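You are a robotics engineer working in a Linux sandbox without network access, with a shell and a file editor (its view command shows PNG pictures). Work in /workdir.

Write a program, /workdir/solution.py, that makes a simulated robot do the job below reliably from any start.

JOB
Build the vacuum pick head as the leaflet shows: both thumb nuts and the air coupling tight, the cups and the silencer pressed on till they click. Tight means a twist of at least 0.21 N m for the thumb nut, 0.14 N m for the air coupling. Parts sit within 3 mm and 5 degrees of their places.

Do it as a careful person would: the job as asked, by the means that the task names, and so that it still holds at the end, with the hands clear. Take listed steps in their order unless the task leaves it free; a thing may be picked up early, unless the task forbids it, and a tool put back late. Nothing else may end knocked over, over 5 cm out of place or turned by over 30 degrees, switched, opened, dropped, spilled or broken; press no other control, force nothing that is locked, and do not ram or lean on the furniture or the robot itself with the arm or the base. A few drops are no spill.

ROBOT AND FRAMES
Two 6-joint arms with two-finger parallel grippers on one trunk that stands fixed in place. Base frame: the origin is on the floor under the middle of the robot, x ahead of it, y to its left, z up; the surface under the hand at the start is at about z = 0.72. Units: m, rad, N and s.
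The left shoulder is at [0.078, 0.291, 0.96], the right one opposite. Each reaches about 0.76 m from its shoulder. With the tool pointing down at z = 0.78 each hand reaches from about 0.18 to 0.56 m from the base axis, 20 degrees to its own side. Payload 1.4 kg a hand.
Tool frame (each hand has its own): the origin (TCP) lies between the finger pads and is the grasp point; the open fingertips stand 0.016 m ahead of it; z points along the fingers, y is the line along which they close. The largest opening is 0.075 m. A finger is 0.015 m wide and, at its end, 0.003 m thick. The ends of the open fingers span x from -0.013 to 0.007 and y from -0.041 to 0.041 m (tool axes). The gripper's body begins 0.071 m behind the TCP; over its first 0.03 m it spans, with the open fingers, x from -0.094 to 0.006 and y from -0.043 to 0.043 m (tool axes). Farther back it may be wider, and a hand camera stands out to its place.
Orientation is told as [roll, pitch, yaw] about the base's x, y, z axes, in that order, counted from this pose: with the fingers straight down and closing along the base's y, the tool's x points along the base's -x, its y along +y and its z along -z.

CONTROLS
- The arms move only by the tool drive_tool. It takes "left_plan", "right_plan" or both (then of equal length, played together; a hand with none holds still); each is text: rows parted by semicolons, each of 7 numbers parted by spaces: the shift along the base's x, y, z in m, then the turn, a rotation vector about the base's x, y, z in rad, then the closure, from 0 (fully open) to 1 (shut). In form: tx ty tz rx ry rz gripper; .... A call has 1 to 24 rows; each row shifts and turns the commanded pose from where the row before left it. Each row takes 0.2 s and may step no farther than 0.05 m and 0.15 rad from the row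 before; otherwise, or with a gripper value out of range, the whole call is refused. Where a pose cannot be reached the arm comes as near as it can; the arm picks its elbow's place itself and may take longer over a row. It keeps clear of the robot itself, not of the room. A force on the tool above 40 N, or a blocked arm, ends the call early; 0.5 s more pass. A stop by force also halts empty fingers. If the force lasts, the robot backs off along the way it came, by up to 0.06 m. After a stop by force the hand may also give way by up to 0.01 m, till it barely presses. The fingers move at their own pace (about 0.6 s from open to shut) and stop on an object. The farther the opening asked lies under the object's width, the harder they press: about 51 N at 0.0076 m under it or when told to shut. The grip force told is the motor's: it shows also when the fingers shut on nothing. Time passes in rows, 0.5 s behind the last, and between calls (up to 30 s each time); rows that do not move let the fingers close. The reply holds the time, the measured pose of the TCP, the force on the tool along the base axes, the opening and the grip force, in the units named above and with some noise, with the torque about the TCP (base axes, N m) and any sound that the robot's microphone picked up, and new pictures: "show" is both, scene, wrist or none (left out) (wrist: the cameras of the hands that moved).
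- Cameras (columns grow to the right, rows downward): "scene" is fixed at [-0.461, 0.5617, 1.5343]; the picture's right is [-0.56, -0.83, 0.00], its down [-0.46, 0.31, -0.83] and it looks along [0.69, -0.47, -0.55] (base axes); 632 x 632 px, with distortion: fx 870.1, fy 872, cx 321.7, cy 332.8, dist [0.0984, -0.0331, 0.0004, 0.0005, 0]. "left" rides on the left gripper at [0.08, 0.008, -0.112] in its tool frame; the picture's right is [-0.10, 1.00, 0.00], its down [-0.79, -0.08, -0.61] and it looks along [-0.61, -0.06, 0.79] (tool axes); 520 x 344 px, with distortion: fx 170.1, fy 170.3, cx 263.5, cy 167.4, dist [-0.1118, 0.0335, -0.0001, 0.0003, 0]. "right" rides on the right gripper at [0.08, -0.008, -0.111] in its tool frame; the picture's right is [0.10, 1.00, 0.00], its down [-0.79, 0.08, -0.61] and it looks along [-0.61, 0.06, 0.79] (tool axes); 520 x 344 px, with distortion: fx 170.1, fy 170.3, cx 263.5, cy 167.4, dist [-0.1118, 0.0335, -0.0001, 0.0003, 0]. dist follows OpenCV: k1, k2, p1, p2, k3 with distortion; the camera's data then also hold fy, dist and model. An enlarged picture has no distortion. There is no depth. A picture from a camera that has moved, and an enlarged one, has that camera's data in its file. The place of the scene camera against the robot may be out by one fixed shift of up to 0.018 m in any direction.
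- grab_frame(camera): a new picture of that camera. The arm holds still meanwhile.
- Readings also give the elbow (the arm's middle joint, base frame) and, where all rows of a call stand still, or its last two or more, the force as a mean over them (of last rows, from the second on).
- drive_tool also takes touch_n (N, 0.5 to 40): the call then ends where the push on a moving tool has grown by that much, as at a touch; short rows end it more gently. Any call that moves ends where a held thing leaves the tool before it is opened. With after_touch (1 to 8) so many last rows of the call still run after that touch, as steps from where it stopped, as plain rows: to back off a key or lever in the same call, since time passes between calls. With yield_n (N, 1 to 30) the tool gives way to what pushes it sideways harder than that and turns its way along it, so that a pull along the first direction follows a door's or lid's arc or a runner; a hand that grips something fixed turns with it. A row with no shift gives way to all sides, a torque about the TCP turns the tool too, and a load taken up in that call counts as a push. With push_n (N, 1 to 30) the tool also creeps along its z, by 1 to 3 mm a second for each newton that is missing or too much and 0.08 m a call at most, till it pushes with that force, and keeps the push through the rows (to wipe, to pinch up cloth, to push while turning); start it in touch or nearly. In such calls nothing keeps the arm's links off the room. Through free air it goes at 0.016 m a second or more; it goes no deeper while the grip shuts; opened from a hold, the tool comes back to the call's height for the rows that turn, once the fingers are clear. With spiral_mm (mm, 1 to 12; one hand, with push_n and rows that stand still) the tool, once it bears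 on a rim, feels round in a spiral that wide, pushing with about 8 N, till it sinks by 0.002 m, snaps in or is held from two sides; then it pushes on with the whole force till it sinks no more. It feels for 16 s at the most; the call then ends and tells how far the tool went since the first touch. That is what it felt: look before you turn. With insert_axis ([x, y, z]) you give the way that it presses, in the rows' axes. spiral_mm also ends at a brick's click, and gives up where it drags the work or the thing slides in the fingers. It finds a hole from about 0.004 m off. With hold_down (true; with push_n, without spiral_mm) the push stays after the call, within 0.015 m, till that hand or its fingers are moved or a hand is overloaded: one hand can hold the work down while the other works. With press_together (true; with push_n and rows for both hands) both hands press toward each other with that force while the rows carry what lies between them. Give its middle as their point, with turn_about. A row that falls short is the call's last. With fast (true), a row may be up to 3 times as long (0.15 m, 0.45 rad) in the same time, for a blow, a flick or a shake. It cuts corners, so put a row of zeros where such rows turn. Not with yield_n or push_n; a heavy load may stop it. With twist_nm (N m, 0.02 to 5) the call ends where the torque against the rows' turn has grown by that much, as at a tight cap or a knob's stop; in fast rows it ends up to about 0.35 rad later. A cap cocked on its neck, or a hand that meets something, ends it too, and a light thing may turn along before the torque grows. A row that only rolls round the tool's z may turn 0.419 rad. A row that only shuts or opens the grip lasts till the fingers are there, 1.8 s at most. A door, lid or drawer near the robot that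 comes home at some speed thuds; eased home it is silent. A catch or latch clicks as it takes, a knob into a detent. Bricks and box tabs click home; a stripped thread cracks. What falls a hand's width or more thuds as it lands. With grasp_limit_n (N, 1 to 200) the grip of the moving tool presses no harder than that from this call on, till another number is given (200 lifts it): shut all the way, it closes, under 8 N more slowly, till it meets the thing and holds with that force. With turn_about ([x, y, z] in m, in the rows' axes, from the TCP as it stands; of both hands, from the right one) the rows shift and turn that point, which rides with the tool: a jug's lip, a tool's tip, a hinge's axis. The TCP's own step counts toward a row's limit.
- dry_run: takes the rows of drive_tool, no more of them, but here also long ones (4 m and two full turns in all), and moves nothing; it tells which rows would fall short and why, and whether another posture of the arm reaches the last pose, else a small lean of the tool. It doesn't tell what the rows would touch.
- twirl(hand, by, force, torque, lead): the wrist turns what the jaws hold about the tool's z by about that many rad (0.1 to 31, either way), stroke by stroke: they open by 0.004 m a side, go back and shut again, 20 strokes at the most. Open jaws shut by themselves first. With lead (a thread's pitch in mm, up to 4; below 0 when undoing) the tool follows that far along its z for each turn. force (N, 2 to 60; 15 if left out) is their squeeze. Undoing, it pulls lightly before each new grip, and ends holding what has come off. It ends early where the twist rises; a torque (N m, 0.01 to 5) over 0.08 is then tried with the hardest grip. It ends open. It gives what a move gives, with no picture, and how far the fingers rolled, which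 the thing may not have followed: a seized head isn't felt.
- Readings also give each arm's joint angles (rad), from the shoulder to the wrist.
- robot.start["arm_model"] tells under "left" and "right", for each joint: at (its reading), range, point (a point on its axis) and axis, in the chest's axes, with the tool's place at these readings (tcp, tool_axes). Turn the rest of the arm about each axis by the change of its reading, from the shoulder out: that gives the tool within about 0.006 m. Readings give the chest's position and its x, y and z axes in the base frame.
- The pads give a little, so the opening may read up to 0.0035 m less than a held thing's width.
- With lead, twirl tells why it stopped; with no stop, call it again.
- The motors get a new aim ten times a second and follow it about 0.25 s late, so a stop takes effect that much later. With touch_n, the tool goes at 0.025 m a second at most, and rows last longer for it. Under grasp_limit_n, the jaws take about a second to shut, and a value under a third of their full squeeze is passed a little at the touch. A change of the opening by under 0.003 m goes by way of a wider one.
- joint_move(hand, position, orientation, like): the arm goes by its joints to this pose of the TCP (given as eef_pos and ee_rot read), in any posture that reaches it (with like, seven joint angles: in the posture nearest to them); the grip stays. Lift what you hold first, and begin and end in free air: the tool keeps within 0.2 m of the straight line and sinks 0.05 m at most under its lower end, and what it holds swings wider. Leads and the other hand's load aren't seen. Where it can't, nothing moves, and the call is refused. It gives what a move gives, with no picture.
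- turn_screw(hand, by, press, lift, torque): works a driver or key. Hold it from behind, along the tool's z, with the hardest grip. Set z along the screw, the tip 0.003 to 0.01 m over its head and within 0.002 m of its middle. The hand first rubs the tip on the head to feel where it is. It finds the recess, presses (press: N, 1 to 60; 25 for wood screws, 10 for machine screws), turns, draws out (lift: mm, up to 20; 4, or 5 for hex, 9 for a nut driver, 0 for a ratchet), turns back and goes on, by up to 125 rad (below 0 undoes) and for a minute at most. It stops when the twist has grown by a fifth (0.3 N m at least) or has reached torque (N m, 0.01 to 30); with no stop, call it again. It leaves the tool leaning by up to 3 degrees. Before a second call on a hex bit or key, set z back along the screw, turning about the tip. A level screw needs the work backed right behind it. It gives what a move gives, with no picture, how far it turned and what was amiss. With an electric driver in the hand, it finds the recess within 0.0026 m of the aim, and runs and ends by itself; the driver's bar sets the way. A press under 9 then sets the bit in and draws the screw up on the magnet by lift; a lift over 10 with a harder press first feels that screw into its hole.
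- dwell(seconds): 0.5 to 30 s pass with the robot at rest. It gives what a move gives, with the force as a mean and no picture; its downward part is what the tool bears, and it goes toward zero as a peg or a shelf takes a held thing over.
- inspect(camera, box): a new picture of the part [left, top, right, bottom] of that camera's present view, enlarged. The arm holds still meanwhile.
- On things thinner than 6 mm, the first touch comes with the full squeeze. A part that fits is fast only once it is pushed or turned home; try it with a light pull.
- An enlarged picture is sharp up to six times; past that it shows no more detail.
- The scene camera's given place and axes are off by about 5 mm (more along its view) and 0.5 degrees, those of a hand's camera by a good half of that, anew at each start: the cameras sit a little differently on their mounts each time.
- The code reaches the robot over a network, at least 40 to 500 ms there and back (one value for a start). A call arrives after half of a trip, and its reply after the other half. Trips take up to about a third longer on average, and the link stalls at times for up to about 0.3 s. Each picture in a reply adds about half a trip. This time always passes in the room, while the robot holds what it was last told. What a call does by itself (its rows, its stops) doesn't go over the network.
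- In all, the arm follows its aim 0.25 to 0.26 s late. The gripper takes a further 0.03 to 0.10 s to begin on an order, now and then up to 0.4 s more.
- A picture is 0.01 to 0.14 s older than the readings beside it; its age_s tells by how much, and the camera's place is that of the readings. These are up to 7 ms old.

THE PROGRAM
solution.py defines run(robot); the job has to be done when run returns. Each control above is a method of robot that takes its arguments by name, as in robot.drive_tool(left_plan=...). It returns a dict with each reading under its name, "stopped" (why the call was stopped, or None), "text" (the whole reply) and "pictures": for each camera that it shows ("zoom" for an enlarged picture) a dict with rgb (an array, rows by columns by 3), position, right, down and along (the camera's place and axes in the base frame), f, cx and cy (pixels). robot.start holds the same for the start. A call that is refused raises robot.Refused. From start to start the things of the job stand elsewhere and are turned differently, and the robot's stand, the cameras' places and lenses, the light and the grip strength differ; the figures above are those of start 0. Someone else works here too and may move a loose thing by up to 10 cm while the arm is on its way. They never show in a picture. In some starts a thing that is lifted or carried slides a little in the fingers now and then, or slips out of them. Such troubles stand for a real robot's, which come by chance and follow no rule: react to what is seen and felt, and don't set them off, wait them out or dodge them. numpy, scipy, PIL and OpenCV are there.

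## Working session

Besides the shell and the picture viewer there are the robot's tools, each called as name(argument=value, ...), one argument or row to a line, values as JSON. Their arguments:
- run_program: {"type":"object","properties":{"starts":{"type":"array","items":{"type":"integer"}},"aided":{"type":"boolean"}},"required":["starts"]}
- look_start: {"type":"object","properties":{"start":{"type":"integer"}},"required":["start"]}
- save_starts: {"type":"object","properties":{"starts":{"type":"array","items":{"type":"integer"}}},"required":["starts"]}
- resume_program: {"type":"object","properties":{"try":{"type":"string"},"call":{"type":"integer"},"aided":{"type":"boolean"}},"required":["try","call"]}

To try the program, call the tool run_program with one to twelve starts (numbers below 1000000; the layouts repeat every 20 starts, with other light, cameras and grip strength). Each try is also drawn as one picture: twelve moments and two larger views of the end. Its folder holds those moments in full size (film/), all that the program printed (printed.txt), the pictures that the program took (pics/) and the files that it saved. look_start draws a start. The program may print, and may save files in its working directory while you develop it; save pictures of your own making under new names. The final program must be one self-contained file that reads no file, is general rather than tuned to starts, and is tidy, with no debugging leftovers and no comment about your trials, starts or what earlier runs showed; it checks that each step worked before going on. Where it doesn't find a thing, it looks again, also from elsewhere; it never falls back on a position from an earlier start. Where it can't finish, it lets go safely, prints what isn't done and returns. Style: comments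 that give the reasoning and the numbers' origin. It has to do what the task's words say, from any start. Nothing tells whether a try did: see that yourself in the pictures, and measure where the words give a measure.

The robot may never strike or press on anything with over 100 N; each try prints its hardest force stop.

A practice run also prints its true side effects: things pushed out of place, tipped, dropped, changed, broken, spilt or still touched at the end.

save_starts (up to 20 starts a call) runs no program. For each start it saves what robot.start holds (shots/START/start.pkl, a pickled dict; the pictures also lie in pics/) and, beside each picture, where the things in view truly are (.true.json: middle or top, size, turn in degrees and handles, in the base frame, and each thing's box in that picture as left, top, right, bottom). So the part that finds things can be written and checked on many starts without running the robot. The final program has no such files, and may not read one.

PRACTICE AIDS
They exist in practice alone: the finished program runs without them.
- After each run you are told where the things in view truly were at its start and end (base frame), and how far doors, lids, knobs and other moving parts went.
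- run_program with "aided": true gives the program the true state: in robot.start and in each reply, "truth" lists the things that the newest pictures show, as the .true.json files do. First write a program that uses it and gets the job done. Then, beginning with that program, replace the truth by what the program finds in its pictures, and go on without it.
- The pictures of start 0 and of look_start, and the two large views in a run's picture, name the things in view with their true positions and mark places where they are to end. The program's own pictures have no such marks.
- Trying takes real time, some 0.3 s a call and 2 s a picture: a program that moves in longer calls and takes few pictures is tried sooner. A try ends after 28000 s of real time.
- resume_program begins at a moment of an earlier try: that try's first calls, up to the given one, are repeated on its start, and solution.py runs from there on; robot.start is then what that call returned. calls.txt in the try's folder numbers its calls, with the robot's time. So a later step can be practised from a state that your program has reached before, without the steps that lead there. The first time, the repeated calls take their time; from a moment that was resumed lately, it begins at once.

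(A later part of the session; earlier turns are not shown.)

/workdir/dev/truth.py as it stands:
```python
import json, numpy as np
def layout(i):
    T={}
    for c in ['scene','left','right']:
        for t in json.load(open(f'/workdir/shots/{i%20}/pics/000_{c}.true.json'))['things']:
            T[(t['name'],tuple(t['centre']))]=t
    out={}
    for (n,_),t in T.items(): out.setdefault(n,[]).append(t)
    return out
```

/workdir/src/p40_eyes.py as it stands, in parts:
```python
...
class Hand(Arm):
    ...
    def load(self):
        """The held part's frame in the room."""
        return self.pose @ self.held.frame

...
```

View /workdir/start0/pics/000_scene.png

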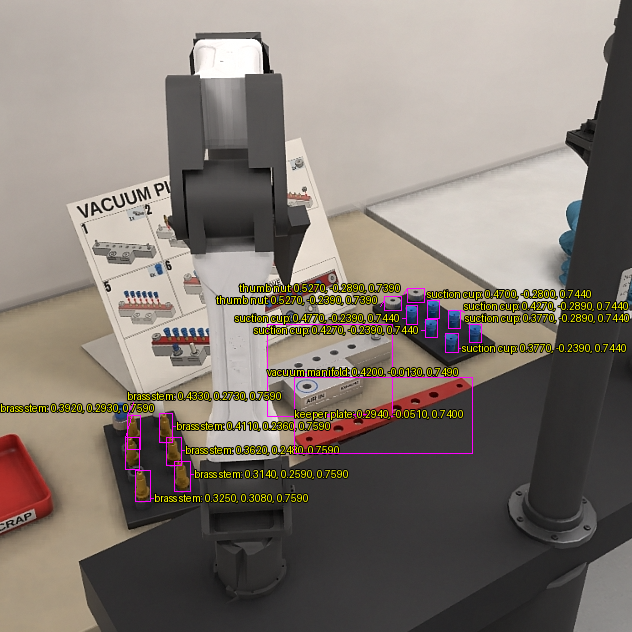

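```bash
cd /workdir && cat > dev/lay.py <<'EOF'
import sys; sys.path.insert(0,'/workdir/dev')
from truth import layout
import numpy as np
names=set()
for i in range(20):
    L=layout(i); names|=set(L)
    m=L['vacuum manifold'][0]; k=L['keeper plate'][0]
    f=lambda n:(np.array([t['centre'][:2] for t in L.get(n,[])]))
    s,c,n=f('brass stem'),f('suction cup'),f('thumb nut')
    dl=lambda p:np.hypot(p[:,0]-.06,p[:,1]-.3); dr=lambda p:np.hypot(p[:,0]-.06,p[:,1]+.3)
    a=np.radians(m['yaw']); R=np.array([[np.cos(a),-np.sin(a)],[np.sin(a),np.cos(a)]]); o=np.array(m['centre'][:2])+R@[0,.026]
    P=lambda x,y:(o+R@[x,y])[None]
    st=np.vstack([P(-.126,0),P(.126,0)]); ho=np.vstack([P(-.08,0),P(.08,0)])
    print(i,'man',o.round(3),round(m['yaw']),'kp',k['centre'][:2],round(k['yaw']),'| stems',len(s),dl(s).min().round(2),dl(s).max().round(2),'cups',len(c),dr(c).min().round(2),dr(c).max().round(2),'nuts',dr(n).round(2),'| holes L',dl(ho).max().round(3),'R',dr(ho).max().round(3),'studs R',dr(st).max().round(3),'air L',dl(P(-.032,-.052)).round(3),'exh',dl(P(.032,-.052)).round(3),'mid',dl(P(0,0)).round(2),dr(P(0,0)).round(2))
print(names)
print(layout(0)['vacuum manifold'])
EOF
python3 dev/lay.py; grep -n "def holding_pose" -A8 dev/src_v0/*.py; ls runs/027_start12 | head -20; cat runs/027_start12/printed.txt | tail -20
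```

```text
0 man [ 0.446 -0.014] -92 kp [0.294, -0.051] -95 | stems 6 0.26 0.37 cups 6 0.32 0.42 nuts [0.47 0.47] | holes L 0.55 R 0.534 studs R 0.568 air L [0.437] exh [0.479] mid [0.5] [0.48]
1 man [ 0.588 -0.055] -79 kp [0.411, -0.079] -105 | stems 6 0.33 0.43 cups 6 0.38 0.49 nuts [0.52 0.53] | holes L 0.695 R 0.606 studs R 0.624 air L [0.577] exh [0.624] mid [0.64] [0.58]
2 man [0.447 0.012] -107 kp [0.243, 0.059] -89 | stems 6 0.26 0.37 cups 6 0.18 0.28 nuts [0.32 0.3 ] | holes L 0.514 R 0.565 studs R 0.606 air L [0.423] exh [0.446] mid [0.48] [0.5]
3 man [0.479 0.022] -101 kp [0.331, 0.065] -93 | stems 6 0.24 0.34 cups 6 0.35 0.45 nuts [0.5 0.5] | holes L 0.538 R 0.59 studs R 0.628 air L [0.442] exh [0.469] mid [0.5] [0.53]
4 man [ 0.498 -0.071] -68 kp [0.334, -0.059] -93 | stems 6 0.33 0.44 cups 6 0.26 0.36 nuts [0.41 0.41] | holes L 0.646 R 0.508 studs R 0.522 air L [0.523] exh [0.582] mid [0.57] [0.49]
5 man [ 0.447 -0.036] -102 kp [0.263, 0.033] -90 | stems 6 0.35 0.46 cups 6 0.22 0.32 nuts [0.37 0.37] | holes L 0.556 R 0.529 studs R 0.566 air L [0.452] exh [0.486] mid [0.51] [0.47]
6 man [ 0.49  -0.055] 85 kp [0.416, -0.042] -89 | stems 6 0.31 0.41 cups 6 0.37 0.47 nuts [0.52 0.52] | holes L 0.606 R 0.545 studs R 0.576 air L [0.618] exh [0.585] mid [0.56] [0.5]
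7 man [0.503 0.015] 83 kp [0.419, 0.02] -93 | stems 6 0.32 0.43 cups 6 0.41 0.53 nuts [0.57 0.56] | holes L 0.566 R 0.601 studs R 0.636 air L [0.588] exh [0.562] mid [0.53] [0.54]
8 man [0.496 0.008] -98 kp [0.325, 0.029] -84 | stems 6 0.29 0.42 cups 6 0.35 0.46 nuts [0.51 0.5 ] | holes L 0.564 R 0.592 studs R 0.627 air L [0.464] exh [0.494] mid [0.52] [0.53]
9 man [ 0.551 -0.003] -71 kp [0.376, 0.063] -78 | stems 6 0.47 0.58 cups 6 0.31 0.42 nuts [0.46 0.47] | holes L 0.64 R 0.596 studs R 0.613 air L [0.519] exh [0.571] mid [0.58] [0.57]
10 man [0.566 0.061] -97 kp [0.363, -0.024] -85 | stems 6 0.31 0.43 cups 6 0.42 0.54 nuts [0.58 0.57] | holes L 0.59 R 0.678 studs R 0.713 air L [0.5] exh [0.522] mid [0.56] [0.62]
11 man [0.559 0.022] 111 kp [0.425, 0.023] -89 | stems 6 0.37 0.48 cups 6 0.46 0.57 nuts [0.61 0.62] | holes L 0.635 R 0.615 studs R 0.631 air L [0.629] exh [0.583] mid [0.57] [0.59]
12 man [0.606 0.032] -101 kp [0.42, -0.003] -82 | stems 6 0.32 0.44 cups 6 0.32 0.43 nuts [0.47 0.44] | holes L 0.633 R 0.695 studs R 0.729 air L [0.549] exh [0.568] mid [0.61] [0.64]
13 man [0.452 0.031] 86 kp [0.288, 0.002] -86 | stems 6 0.29 0.41 cups 6 0.31 0.43 nuts [0.47 0.45] | holes L 0.521 R 0.572 studs R 0.608 air L [0.537] exh [0.507] mid [0.48] [0.51]
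14 man [ 0.477 -0.06 ] 98 kp [0.372, 0.016] -94 | stems 6 0.42 0.5 cups 6 0.38 0.49 nuts [0.53 0.52] | holes L 0.613 R 0.517 studs R 0.541 air L [0.609] exh [0.564] mid [0.55] [0.48]
15 man [ 0.514 -0.064] -94 kp [0.363, -0.042] -88 | stems 6 0.37 0.47 cups 6 0.33 0.43 nuts [0.48 0.48] | holes L 0.631 R 0.558 studs R 0.587 air L [0.521] exh [0.56] mid [0.58] [0.51]
16 man [0.491 0.012] -76 kp [0.275, -0.032] -101 | stems 6 0.31 0.42 cups 6 0.31 0.42 nuts [0.46 0.47] | holes L 0.58 R 0.567 studs R 0.591 air L [0.46] exh [0.511] mid [0.52] [0.53]
17 man [ 0.482 -0.036] 94 kp [0.382, -0.078] -74 | stems 6 0.28 0.39 cups 6 0.34 0.45 nuts [0.5  0.49] | holes L 0.596 R 0.54 studs R 0.568 air L [0.599] exh [0.559] mid [0.54] [0.5]
18 man [0.496 0.084] -107 kp [0.31, 0.1] -85 | stems 6 0.25 0.36 cups 6 0.26 0.37 nuts [0.42 0.41] | holes L 0.505 R 0.651 studs R 0.692 air L [0.43] exh [0.442] mid [0.49] [0.58]
19 man [0.548 0.06 ] -91 kp [0.36, 0.109] -98 | stems 6 0.39 0.49 cups 6 0.25 0.36 nuts [0.41 0.39] | holes L 0.583 R 0.658 studs R 0.69 air L [0.483] exh [0.513] mid [0.54] [0.61]
{'keeper plate', 'thumb nut', 'vacuum manifold', 'brass stem', 'suction cup'}
[{'name': 'vacuum manifold', 'centre': [0.42, -0.013, 0.749], 'size': [0.284, 0.092, 0.058], 'yaw': -92.0, 'tilt': 0, 'foot_top_z': [0.72, 0.778], 'box': [360, 135, 459, 174]}]
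dev/src_v0/p45_bench.py:47:def holding_pose(held, foot, yaw, lean):
dev/src_v0/p45_bench.py-48-    """The tool's pose, near that yaw and lean, that sets the held part upright on a point."""
dev/src_v0/p45_bench.py-49-    axes = tool_axes(yaw, lean)
dev/src_v0/p45_bench.py-50-    axes = upright(axes @ held[:3, 2]) @ axes
dev/src_v0/p45_bench.py-51-    return pose(foot - axes @ held[:3, 3], axes)
dev/src_v0/p45_bench.py-52-
dev/src_v0/p45_bench.py-53-
dev/src_v0/p45_bench.py-54-class Bench:
dev/src_v0/p45_bench.py-55-    """The things of the job, as far as they have been seen."""
calls.txt
film
film.png
kept.pkl
log.pkl
pics
printed.txt
solution.py
```

```bash
cd /workdir && for f in e11 e12 e13 e14 e15 e16 e17; do echo "# ---- $f"; cat dev/$f.py; done; ls runs; sed -n 1,12p runs/027_start12/calls.txt | cut -c1-200
```

```text
# ---- e11
def slide(L, at, entry, lead, force, gain, dither, n=10):
    u = np.zeros(3); out = []
    for i in range(n):
        q0 = L.joints_for(at(0), L.joints, L.play)
        base = q0 + lead + L.effort(-UP * force, (L.pose @ L.held.frame)[:3, 3]); F = L.linkage.forward(base)[0]
        ring = [dither * MM * np.array([math.cos(a), math.sin(a), 0]) for a in np.arange(4) * math.pi / 2] if dither and i else []
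        path = [L.linkage.inverse(shifted(F, u + d), base) for d in ring + [0]]
        L.drive(L.between(L.command, path[0], .004) + path[1:])
        w = where(L, entry); out.append(w)
        if w[2] < -3.2: break
        e = L.belief.manifold[:3, :3] @ (w * (1, 1, 0)) * MM
        u -= unit(e) * max(gain * norm(e), .8 * MM)
    SAY('   ', len(out), ' '.join('(%.1f %.1f %.1f)' % tuple(w) for w in out), L.force[2])
def run(robot):
    try:
        W, L, R, y1, lean, entry = RESTORE(robot, _BLOB); B = W.belief
        at = lambda z, off=(0, 0, 0): holding_pose(L.held.frame, carry(B.manifold, entry + np.array(off) * MM) + UP * z, y1, lean)
        for force, gain, dither in ((3, 1.2, 0), (3, 1., 3), (5, 1.3, 3)):
          SAY(force, gain, dither)
          for off in ((2.5, 0, 0), (0, 2.5, 0), (-2.5, 0, 0), (0, -2.5, 0)):
            L.move(at(.018), stride=.01)
            L.correct(at(.011, off)); L.correct(at(.006, off), stride=.004); L.correct(at(.002, off), stride=.004); lead = L.lead.copy()
            slide(L, lambda z: at(z, off), entry, lead, force, gain, dither)
    finally: SAVE()
# ---- e12
def run(robot):
    try:
        W, L, R = RESTORE(robot, _BLOB); B = W.belief
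        for t in W.loose:
            if isinstance(t.shape, Keeper): t.shape = KEEPER
        for x in HOLES[::-1]:
            t = min([t for t in W.loose if t.shape is STEM], key=lambda t: t.frame[0, 3]); seat = np.array([x, 0, -20]) * MM; entry = seat * (1, 1, 0)
            c, lean, y0, y1 = plan(W, L, t, seat)
            pick(W, L, t, y0, lean)
            travel(L, holding_pose(L.held.frame, carry(B.manifold, entry) + UP * .018, y1, lean))
            at = enter(W, L, entry, y1, lean)
            L.correct(at(-.024), stride=.005); SAY('in', where(L, seat), L.force)
            press(L, 5, still=1); SAY('pressed', where(L, seat), L.force)
            release(W, L, seat); SAY(T_('stem', carry(B.manifold, seat), .015))
        CHECK('stems', (W, L, R))
        t = [t for t in W.loose if t.shape is KEEPER][0]; seat = np.array([0, 0, 4]) * MM
        c, lean, y0, y1 = plan(W, L, t, seat)
        pick(W, L, t, y0, lean)
        travel(L, holding_pose(L.held.frame, carry(B.manifold, seat) + UP * .05, y1, lean)); L.rest(); see_both(W, L)
        CHECK('keeper', (W, L, R, y1, lean))
    finally: SAVE()
# ---- e13
def run(robot):
    try:
        W, L, R, y1, lean = RESTORE(robot, _BLOB); B = W.belief
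        seat = np.array([0, 0, 4]) * MM
        flip = 0 if (L.pose @ L.held.frame)[:3, 0] @ B.manifold[:3, 0] > 0 else math.pi
        at = lambda z: B.manifold @ flat_pose(0, 0, z, flip) @ inv(L.held.frame)
        def err():
            s = step_between(B.manifold @ flat_pose(0, 0, .004, flip), L.pose @ L.held.frame); return s * U6
        L.correct(at(.046)); SAY(err()); L.correct(at(.040), stride=.004); SAY(err()); L.rest(); see_both(W, L); SAY(err())
        for z in (.036, .030, .026, .020, .012, .004, -.002):
            lead = L.lead.copy(); L.correct(at(z), stride=.003); SAY(z, err(), L.force)
            if z < .03: L.lead = lead
        press(L, 6, still=1); SAY(err(), L.force)
        L.relax(); L.grip(.04); W.fitted.append(Thing(KEEPER, pose(seat))); L.held = None
        L.move(shifted(L.pose, UP * .05), stride=.012); L.rest(); VERBOSE[0] = 1; see_manifold(W, L); SAY(T_('keeper'))
        park(L)
        CHECK('kept', (W, L, R))
        t = [t for t in W.loose if t.shape is NUT][0]; seat = np.array([126, 0, 12]) * MM
        c, lean, y0, y1 = plan(W, R, t, seat)
        pick(W, R, t, y0, lean)
        travel(R, holding_pose(R.held.frame, carry(B.manifold, seat) + UP * .03, y1, lean)); R.rest(); see_both(W, R)
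        CHECK('nut', (W, L, R, y1, lean))
    finally: SAVE()
# ---- e14
def twirl(hand, **k):
    r = hand.call('twirl', hand=hand.side, **k); hand.read(r); hand.command = hand.joints.copy(); hand.closure = 1 - hand.opening / FULL_OPENING; return r
def run(robot):
    try:
        W, L, R = restore(robot); B = W.belief
        # silencer
        seat = np.array([*EXHAUST, -12]) * MM; entry = seat * (1, 1, 0)
        y1, lean = fetch(W, L, SILENCER, seat, entry)
        at = enter(W, L, entry, y1, lean)
        L.correct(at(-.014), stride=.005); SAY('in', where(L, seat), L.force)
        for f in (5, 10, 15, 20, 25):
            press(L, f, still=2); SAY('pressed', f, where(L, seat), L.force)
        release(W, L, seat)
        # stem and cup
        seat = np.array([16, 0, -20]) * MM; entry = seat * (1, 1, 0)
        y1, lean = fetch(W, L, STEM, seat, entry)
        at = enter(W, L, entry, y1, lean); L.correct(at(-.024), stride=.005); press(L, 5, still=1); release(W, L, seat); park(L)
        seat = np.array([16, 0, 26]) * MM; entry = np.array([16, 0, 34]) * MM
        y1, lean = fetch(W, R, CUP, seat, entry)
        at = enter(W, R, entry, y1, lean, sunk=2.5, n=6)
        for f in (5, 10, 15, 20, 25):
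            press(R, f, still=2); SAY('pressed', f, where(R, seat), R.force)
        release(W, R, seat); SAY(T_('cup', carry(B.manifold, seat), .015))
        # nut
        seat = np.array([126, 0, 12]) * MM; entry = np.array([126, 0, 24]) * MM
        y1, lean = fetch(W, R, NUT, seat, entry)
        at = enter(W, R, entry, y1, lean, sunk=2.5, n=6); SAY(T_('nut'))
        for i in range(6):
            q = R.command.copy(); q[5] -= .2 * 0
            P = R.linkage.forward(R.command)[0]; R.drive(R.between(R.command, R.linkage.inverse(P @ pose(axes=turn((0, 0, .25))), R.command), .01), still=2)
            SAY('turn', where(R, entry), R.force, R.moment, T_('nut', carry(B.manifold, seat), .015))
        for i in range(3):
            twirl(R, by=12, lead=1.25, force=30, torque=.25); SAY('twirl', where(R, entry), R.force, R.moment, T_('nut', carry(B.manifold, seat), .015))
    finally: SAVE()
# ---- e15
def run(robot):
    try:
        W, L, R = setup(robot); B = W.belief
        W.loose += [Thing(COUPLING, W.off @ pose((.4705, .2735, .7355))), Thing(SILENCER, W.off @ pose((.4595, .2245, .7325)))]
        CHECK('setup', (W, L, R))
        for x in HOLES[::-1]:
            seat = np.array([x, 0, -20]) * MM; entry = seat * (1, 1, 0)
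            y1, lean = fetch(W, L, STEM, seat, entry)
            at = enter(W, L, entry, y1, lean); L.correct(at(-.024), stride=.005); press(L, 4); release(W, L, seat)
        CHECK('stems', (W, L, R))
        put_keeper(W, L); park(L)
        CHECK('keeper', (W, L, R))
        seat = np.array([126, 0, 12]) * MM; entry = np.array([126, 0, 24]) * MM
        y1, lean = fetch(W, R, NUT, seat, entry)
        at = enter(W, R, entry, y1, lean, sunk=2.5, n=8); SAY(T_('nut'))
        CHECK('nut', (W, L, R, y1, lean))
        R.lead *= .5
        now = strokes(W, R, NUT, seat, .0205, y1, lean, 1.2, 14, .00125, 'nut')
        CHECK('down', (W, L, R, y1, lean))
    finally: SAVE()
# ---- e16
def run(robot):
    try:
        W, L, R = RESTORE(robot, _BLOB); B = W.belief
        put_keeper(W, L); park(L)
        seat = np.array([126, 0, 12]) * MM; entry = np.array([126, 0, 24]) * MM
        y1, lean = fetch(W, R, NUT, seat, entry)
        at = enter(W, R, entry, y1, lean, sunk=2.5, n=8); SAY(T_('nut'))
        R.lead *= .5
        now = strokes(W, R, NUT, seat, .0205, y1, lean, 1.0, 24, .00125, 'nut')
        R.relax(); SAY(R.command - R.joints, R.moment)
        tighten(R, NUT, 'nut', 8); SAY(T_('nut'), T_('manifold'))
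    finally: SAVE()
# ---- e17
def run(robot):
    try:
        W, L, R = restore(robot); B = W.belief
        for x in (80, -80):
            seat = np.array([x, 0, -20]) * MM; entry = seat * (1, 1, 0)
            y1, lean = fetch(W, L, STEM, seat, entry)
            at = enter(W, L, entry, y1, lean); L.correct(at(-.024), stride=.005); press(L, 4); release(W, L, seat)
        put_keeper(W, L); park(L)
        seat = np.array([126, 0, 12]) * MM; entry = np.array([126, 0, 24]) * MM
        y1, lean = fetch(W, R, NUT, seat, entry)
        at = enter(W, R, entry, y1, lean, sunk=2.5, n=8); SAY(T_('nut'))
        R.lead *= .5
        now = strokes(W, R, NUT, seat, .0205, y1, lean, 1.3, 22, .00125, 'nut')
        tighten(R, NUT, 'nut', 10); SAY(T_('nut'), T_('manifold'))
    finally: SAVE()
002_start4
003_start3
003_start6
003_start7
003_start9
004_start0
005_start9
006_start13
006_start16
006_start2
006_start5
007_start0
008_start0
009_start0
010_start0
011_start0
011_start7
012_start0
013_start0
014_start0
015_start0
016_start0
017_start0
018_start0
019_start0
020_start0
021_start0
022_start0
023_start0
024_start0
025_start11
025_start13
025_start19
025_start2
025_start6
025_start9
026_start0
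026_start1
026_start11
026_start12
026_start13
026_start17
026_start18
026_start19
026_start6
026_start9
027_start12
1 2.2 s drive_tool
2 4.7 s drive_tool
3 5.7 s dwell
4 5.8 s inspect
5 8.3 s drive_tool
6 9.4 s dwell
7 9.5 s inspect
8 11.2 s drive_tool
9 12.2 s dwell
10 12.3 s inspect
11 15.6 s drive_tool
12 16.7 s dwell
```

```bash
cd /workdir && for r in 021 022 023 024; do echo "== $r"; grep -E "stroke|tighten|heard" runs/${r}_start0/printed.txt | tail -16 | cut -c1-230; done; python3 - <<'EOF'
import pickle
L=pickle.load(open('runs/024_start0/log.pkl','rb'))
r=[l for l in L if l][-1]['reply']; print(r['text'][:1500]); print(list(r))
EOF
```

```text
== 021
== 022
[243] stroke 0 0.25 20.3 [-1.2  -1.78  8.5 ] 0.3 -0.03 0.0 [[0.442, -0.14, 0.781, -89.0, 0]]
[245] tighten [-0.84  1.06 -1.8   1.81 -0.17 -5.83] 195.53 [-0.05 -0.03 -0.08] [-2.13 -0.28 -0.38]
[246] tighten [-0.08 -0.25  2.94 -0.31 -0.28 -6.07] 187.76 [-0.11  0.04 -0.04] [-0.47  0.67 -0.27]
[247] tighten [-1.13 -1.22  3.55 -1.65  0.15 -8.12] 181.81 [-0.15  0.04 -0.03] [ 2.63  1.95 -0.21]
[248] tighten [-1.83 -0.8   2.77 -0.82  0.26 -4.8 ] 170.5 [-0.22  0.06 -0.06] [-0.11  0.7  -0.36]
[249] tighten [ -1.83  -0.8    2.77  -0.81   0.26 -12.8 ] 170.49 [-0.17  0.06 -0.05] [-0.18  0.34 -0.27]
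[250] tighten [-1.65 -1.93  4.74 -1.66  2.55 -4.6 ] 154.29 [-0.19 -0.01 -0.03] [2.49 2.37 0.25]
[251] tighten [-2.47 -3.66  7.61 -4.53  2.91 -6.42] 148.12 [-0.2   0.   -0.03] [ 0.27  1.16 -0.24]
[252] tighten [-3.1  -4.7   8.71 -6.59  1.26 -8.06] 141.75 [-0.09 -0.12 -0.02] [-4.47 -0.75 -0.17]
== 023
[143] stroke 0 1.29 20.24 [-2.38 -1.13  8.59] 0.3 0.08 13.25 [[0.442, -0.14, 0.781, -149.0, 0]]
[147] stroke 1 3.87 19.72 [-4.23 -3.35  3.99] -0.9 0.12 14.04 [[0.442, -0.14, 0.78, 64.0, 0]]
[151] stroke 2 6.45 19.21 [-3.78 -3.98  5.03] 1.1 0.05 10.97 [[0.441, -0.14, 0.78, -84.0, 0]]
[155] stroke 3 9.03 18.69 [-4.01 -3.47  5.23] -0.4 0.04 12.2 [[0.441, -0.14, 0.779, 129.0, 0]]
[159] stroke 4 11.61 18.17 [-3.33 -2.63  5.3 ] -0.9 0.03 16.0 [[0.441, -0.14, 0.779, -18.0, 0]]
[161] tighten [-2.99 -8.3   0.99 -3.3  -2.03 11.59] 1180.07 [ 0.04 -0.02  0.03] [[0.441, -0.14, 0.779, -19.0, 0]] [[0.42, -0.013, 0.749, -92.0, 0]]
[162] tighten [-1.55 -3.88 -7.5   4.02 -0.63 13.19] 1190.47 [-0.16  0.27  0.02] [[0.441, -0.14, 0.779, -20.0, 0]] [[0.42, -0.013, 0.749, -92.0, 0]]
[163] tighten [-1.88 -6.25 -3.19 -1.96 -2.17 17.69] 1197.97 [ 0.03 -0.18  0.03] [[0.441, -0.14, 0.779, -20.0, 0]] [[0.42, -0.013, 0.749, -92.0, 0]]
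[164] tighten [-1.69 -5.09 -5.29 -1.54 -2.26 17.87] 1209.8 [ 0.16 -0.23  0.02] [[0.441, -0.14, 0.779, -21.0, 0]] [[0.42, -0.013, 0.749, -92.0, 0]]
[165] tighten [-1.66 -5.55 -4.47 -2.04 -2.28 26.89] 1212.77 [ 0.02 -0.12  0.03] [[0.441, -0.14, 0.779, -21.0, 0]] [[0.42, -0.013, 0.749, -92.0, 0]]
[166] tighten [-1.22 -4.07 -7.16 -1.61 -2.39 21.32] 1230.34 [ 0.18 -0.32  0.06] [[0.441, -0.14, 0.779, -22.0, 0]] [[0.42, -0.013, 0.749, -92.0, 0]]
[167] tighten [-1.   -3.32 -8.52 -1.3  -2.43 26.53] 1237.13 [ 0.1  -0.3   0.04] [[0.441, -0.14, 0.779, -22.0, 0]] [[0.42, -0.013, 0.749, -92.0, 0]]
[168] tighten [-1.41 -4.35 -7.1  -4.   -3.13 29.03] 1246.64 [ 0.22 -0.4   0.05] [[0.441, -0.14, 0.779, -23.0, 0]] [[0.42, -0.013, 0.749, -92.0, 0]]
[169] tighten [ 0.09 -4.25 -7.61 -4.68 -1.26 30.51] 1257.15 [ 0.2  -0.51  0.02] [[0.441, -0.14, 0.779, -24.0, 0]] [[0.42, -0.013, 0.749, -92.0, 0]]
[170] tighten [-0.19 -4.84 -6.12 -9.21 -2.17 25.09] 1274.57 [ 0.23 -0.47  0.04] [[0.441, -0.14, 0.779, -25.0, 0]] [[0.42, -0.013, 0.749, -92.0, 0]]
== 024
[94] stroke 14 34.66 -8.0 [-0.29  0.59 -0.77] 0.36 [-0.06 -0.06  0.08] 14.69 [] [-92.0]
[96] stroke 15 37.05 -8.0 [ 0.34 -0.46 -0.89] 0.72 [-0.01 -0.04  0.1 ] 16.85 [] [-92.0]
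[98] tighten [ -0.97   3.2   -2.01   3.03  -3.06 -34.75] -1219.05 [-0.01 -0.06  0.22] [] [[0.42, -0.013, 0.749, -92.0, 0]]
[99] tighten [ -0.88   5.38  -6.17   9.74  -2.66 -45.61] -1228.81 [ 0.03 -0.04  0.31] [] [[0.42, -0.013, 0.749, -92.0, 0]]
[100] tighten [ -0.98   4.84  -5.16   8.79  -1.71 -44.75] -1250.32 [ 0.07 -0.03  0.31] [] [[0.42, -0.013, 0.749, -92.0, 0]]
[101] tighten [ -0.94   6.21  -6.81   9.72  -0.15 -40.17] -1275.56 [ 0.08 -0.11  0.33] [] [[0.42, -0.013, 0.749, -92.0, 0]]
[102] tighten [  0.9    4.46  -4.46   7.94   2.1  -43.01] -1293.39 [ 0.01 -0.06  0.3 ] [] [[0.42, -0.013, 0.749, -92.0, 0]]
[103] tighten [ -0.98   4.53  -3.21   7.1    1.67 -40.29] -1316.8 [0.03 0.01 0.33] [] [[0.42, -0.013, 0.749, -92.0, 0]]
[104] tighten [ -1.23   4.36  -3.79   8.08   1.45 -43.63] -1334.18 [ 0.01 -0.02  0.33] [] [[0.42, -0.013, 0.749, -92.0, 0]]
[105] tighten [  1.51   2.27  -0.31   2.84   3.99 -37.19] -1361.34 [-0.01 -0.05  0.29] [] [[0.42, -0.013, 0.749, -92.0, 0]]
[106] tighten [  1.53   3.09  -1.38   4.12   3.5  -36.64] -1382.61 [0.09 0.01 0.31] [] [[0.42, -0.013, 0.749, -92.0, 0]]
[107] tighten [  0.67   1.93   0.8    2.16   3.47 -39.3 ] -1400.69 [-0.01 -0.02  0.29] [] [[0.42, -0.013, 0.749, -92.0, 0]]
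[108] tighten [ -0.14   3.55  -2.21   4.73   2.98 -35.76] -1424.98 [0.05 0.   0.28] [] [[0.42, -0.013, 0.749, -92.0, 0]]
[109] tighten [  0.99   2.37   0.01   1.48   4.02 -33.24] -1448.24 [ 0.   -0.09  0.29] [] [[0.42, -0.013, 0.749, -92.0, 0]]
[110] tighten [  0.44   3.19  -1.07   2.37   3.68 -31.23] -1471.0 [-0.04 -0.1   0.21] [] [[0.42, -0.013, 0.749, -92.0, 0]]
[111] tighten [ -1.37   4.8   -2.73   3.7    3.37 -31.56] -1491.43 [0.03 0.04 0.22] [] [[0.42, -0.013, 0.749, -92.0, 0]]
clock: 219.2
left_eef_pos: [0.397, 0.0213, 0.7737]
left_ee_rot: [-0.014, -0.277, -2.174]
left_force: [4.3, -3.9, 0.5]
left_mean force: [-1.3, 0.22, 0.08]
left_moment: [0.03, 0.04, 0.22]
left_gripper_width: 0.0245
left_gripper_force: 28.7
left_joint angles: [0.684, 0.834, 0.0, 1.463, 0.838, 1.293, -1.492]
left_elbow: [0.2263, 0.162, 1.1339]
right_eef_pos: [0.2189, -0.4101, 0.9528]
right_ee_rot: [-0.042, 0.019, 0.025]
right_force: [-0.7, 0.6, 0.2]
right_mean force: [-0.09, -0.09, -0.13]
right_moment: [0.0, 0.02, 0.02]
right_gripper_width: 0.0748
right_gripper_force: 0.1
right_joint angles: [-0.461, -0.155, 0.0, 2.08, 1.215, 1.616, -0.485]
right_elbow: [0.0423, -0.2907, 1.2223]
left joints allow a turn about the tool's z of: [0.524, -3.665]
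chest position: [-0.0, 0.0001, 0.96]
chest axes: [[1.0, 0.0, 0.0], [0.0, 1.0, 0.0], [0.0, 0.0, 1.0]]
['stopped', 'text', 'clock', 'left_eef_pos', 'left_ee_rot', 'left_force', 'left_mean force', 'left_moment', 'left_gripper_width', 'left_gripper_force', 'left_joint angles', 'left_elbow', 'right_eef_pos', 'right_ee_rot', 'right_force', 'right_mean force', 'right_moment', 'right_gripper_width', 'right_gripper_force', 'right_joint angles', 'right_elbow', "left joints allow a turn about the tool's z of", 'chest position', 'chest axes', 'truth']
```

```bash
cd /workdir && grep -h "heard" runs/01[5-9]*/printed.txt runs/020*/printed.txt | head -5 | cut -c1-200; python3 - <<'EOF'
import pickle,glob
for f in sorted(glob.glob('runs/0[12]*_start0/log.pkl')):
    try: L=pickle.load(open(f,'rb'))
    except Exception as e: continue
    for l in L:
        if l and 'heard' in l['reply']['text']:
            print(f,{k:v for k,v in l['reply'].items() if 'heard' in k or 'sound' in k},[t for t in l['reply']['text'].split('\n') if 'heard' in t]); break
EOF
cat runs/027_start12/solution.py | sed -n '/^def run/,$p' | tail -32
```

```text
   [68] left stopped=None heard: snap
   [120] right stopped=None heard: snap
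runs/020_start0/log.pkl {'heard': 'snap'} ['heard: snap']
def run(robot):
    try:
        B = Belief(); L, R = Hand(robot, 'left', B), Hand(robot, 'right', B)
        L.move(pose((.2, .52, .95), tool_axes(1., 0)))
        for A in [turn(np.array((.56, .83, 0)) * a) @ tool_axes(56 * DEG, 0) for a in (-.55, .55, 0)] + [tool_axes(-34 * DEG, 30 * DEG)]:
            for p in ((.36, -.2, .93), (.28, -.2, .93), (.42, -.25, .93)):
                T = pose(p, A); q = R.joints_for(T)
                if q is not None and R.linkage.slack(q) > 0: break
            else: SAY('no'); continue
            R.move(T, opening=.03); R.rest()
            pic = robot.start['pictures']['scene']; c = carry(inv(camera_pose(pic)), carry(R.pose, (0, 0, -.09))); u = c[:2] / c[2] * pic['f'] + (pic['cx'], pic['cy'])
            z = R.call('inspect', camera='scene', box=[int(v) for v in np.clip((*(u - 120), *(u + 120)), 0, 632)])['pictures']['zoom']
            KEEP('hand', pic=z, tool=R.pose, eye=R.eye)
    finally: SAVE()
```

```bash
cd /workdir && python3 - <<'EOF'
import json,numpy as np
c=json.load(open('start0/pics/000_scene.json')); print(c)
P=np.array(c['position']); R=np.c_[c['right'],c['down'],c['along']]
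ray=lambda u,v:R@[(u-c['cx'])/c['f'],(v-c['cy'])/c['f'],1]
for uv in ((225,583),(553,522)):
    r=ray(*uv); 
    for z in (.86,.88,.89,.9): print(uv,z,(P+r*(z-P[2])/r[2]).round(3))
for uv in ((80,562),(300,462),(515,345)):
    r=ray(*uv); z=.89; print(uv,(P+r*(z-P[2])/r[2]).round(3))
EOF
python3 - <<'EOF'
import pickle
s=pickle.load(open('/workdir/shots/2/start.pkl','rb')); print(s['arm_model']['right']); print([k for k in s])
EOF
```

```text
{'position': [-0.461, 0.5617, 1.5343], 'right': [-0.5602, -0.8284, 0.0], 'down': [-0.4589, 0.3103, -0.8325], 'along': [0.6896, -0.4664, -0.554], 'f': 870.1, 'cx': 321.7, 'cy': 332.8, 'fy': 872.0, 'dist': [0.0984, -0.0331, 0.0004, 0.0005, 0], 'model': 'radial', 'age_s': 0.028}
(225, 583) 0.86 [0.066 0.319 0.86 ]
(225, 583) 0.88 [0.05  0.327 0.88 ]
(225, 583) 0.89 [0.042 0.33  0.89 ]
(225, 583) 0.9 [0.035 0.334 0.9  ]
(553, 522) 0.86 [-0.057 -0.006  0.86 ]
(553, 522) 0.88 [-0.069  0.011  0.88 ]
(553, 522) 0.89 [-0.075  0.019  0.89 ]
(553, 522) 0.9 [-0.081  0.027  0.9  ]
(80, 562) [0.143 0.433 0.89 ]
(300, 462) [0.143 0.182 0.89 ]
(515, 345) [ 0.175 -0.174  0.89 ]
{'at': [0.51644, 0.2344, 0.0, 1.47096, 1.42873, 1.56469, 0.51609], 'range': [[-2.58309, 3.01942], [-1.53589, 2.05949], [0.0, 0.0], [0.03491, 3.05433], [-1.53589, 1.53589], [0.03491, 3.10669], [-2.05949, 2.05949]], 'point': [[0.06, -0.3, -0.0409], [0.0774, -0.2901, 0.0], [0.0774, -0.2901, 0.0], [0.1307, -0.2598, 0.2568], [0.3488, -0.136, 0.2834], [0.3837, -0.1162, 0.2097], [0.3494, -0.1354, 0.1741]], 'axis': [[0.0, 0.0, 1.0], [-0.4938, 0.8696, 0.0], [0.0, 0.0, 0.0], [-0.4938, 0.8696, 0.0], [-0.4938, 0.8696, 0.0], [-0.8696, -0.4938, -0.0075], [0.0035, 0.009, -1.0]], 'slides': [False, False, False, False, False, False, False], 'tcp': [0.3059, -0.1342, 0.0429], 'tool_axes': [[-1.0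, -0.0004, -0.0035], [-0.0005, 1.0, 0.009], [0.0035, 0.009, -1.0]]}
['stopped', 'text', 'clock', 'left_eef_pos', 'left_ee_rot', 'left_force', 'left_moment', 'left_gripper_width', 'left_gripper_force', 'left_joint angles', 'left_elbow', 'right_eef_pos', 'right_ee_rot', 'right_force', 'right_moment', 'right_gripper_width', 'right_gripper_force', 'right_joint angles', 'right_elbow', 'chest position', 'chest axes', 'pictures', 'arm_model']
```

View /workdir/shots/2/pics/000_scene.png

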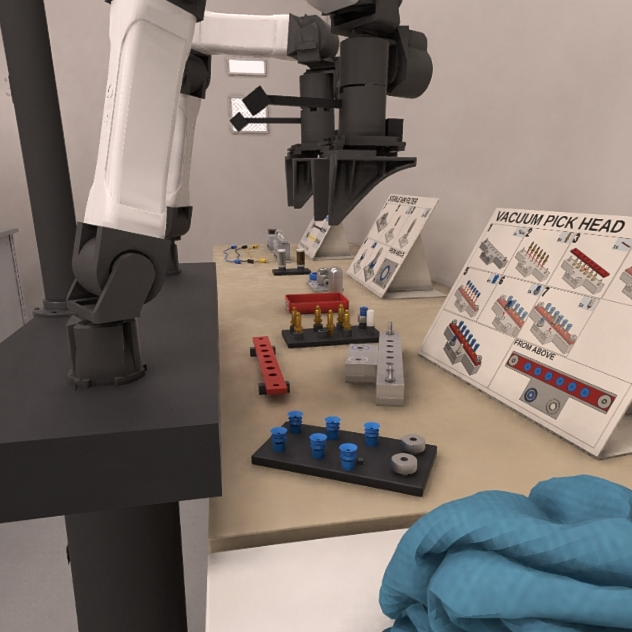

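```bash
cd /workdir && python3 - <<'EOF'
import json,numpy as np,cv2
c=json.load(open('shots/2/pics/000_scene.json')); print(c)
P=np.array(c['position']); R=np.c_[c['right'],c['down'],c['along']]
K=np.array([[c['f'],0,c['cx']],[0,c['fy'],c['cy']],[0,0,1]])
def ray(u,v):
    x,y=cv2.undistortPoints(np.array([[[u,v]]],float),K,np.array(c['dist']))[0,0]; return R@[x,y,1]
r=ray(108,378); print('flange',P+r*(-.3-P[1])/r[1])
for z in (.855,.865,.875):
    for uv in ((219,423),(216,263)):
        r=ray(*uv); q=P+r*(z-P[2])/r[2]; print(z,uv,q.round(3))
        if uv[1]==423: r=ray(221,495); print('  bottom',(P+r*(q[1]-P[1])/r[1]).round(3))
EOF
```

```text
{'position': [0.165, -0.8338, 1.0535], 'right': [0.9838, -0.1792, 0.0], 'down': [-0.0486, -0.2667, -0.9625], 'along': [0.1725, 0.947, -0.2711], 'f': 547.7, 'cx': 321.7, 'cy': 332.8, 'fy': 548.9, 'dist': [0.0984, -0.0331, 0.0004, 0.0005, 0], 'model': 'radial', 'age_s': 0.109}
flange [ 0.0522432  -0.3         0.86603387]
0.855 (219, 423) [ 0.156 -0.4    0.855]
  bottom [ 0.155 -0.4    0.788]
0.855 (216, 263) [0.151 0.516 0.855]
0.865 (219, 423) [ 0.157 -0.422  0.865]
  bottom [ 0.156 -0.422  0.801]
0.865 (216, 263) [0.152 0.448 0.865]
0.875 (219, 423) [ 0.157 -0.443  0.875]
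  bottom [ 0.156 -0.443  0.814]
0.875 (216, 263) [0.153 0.38  0.875]
```

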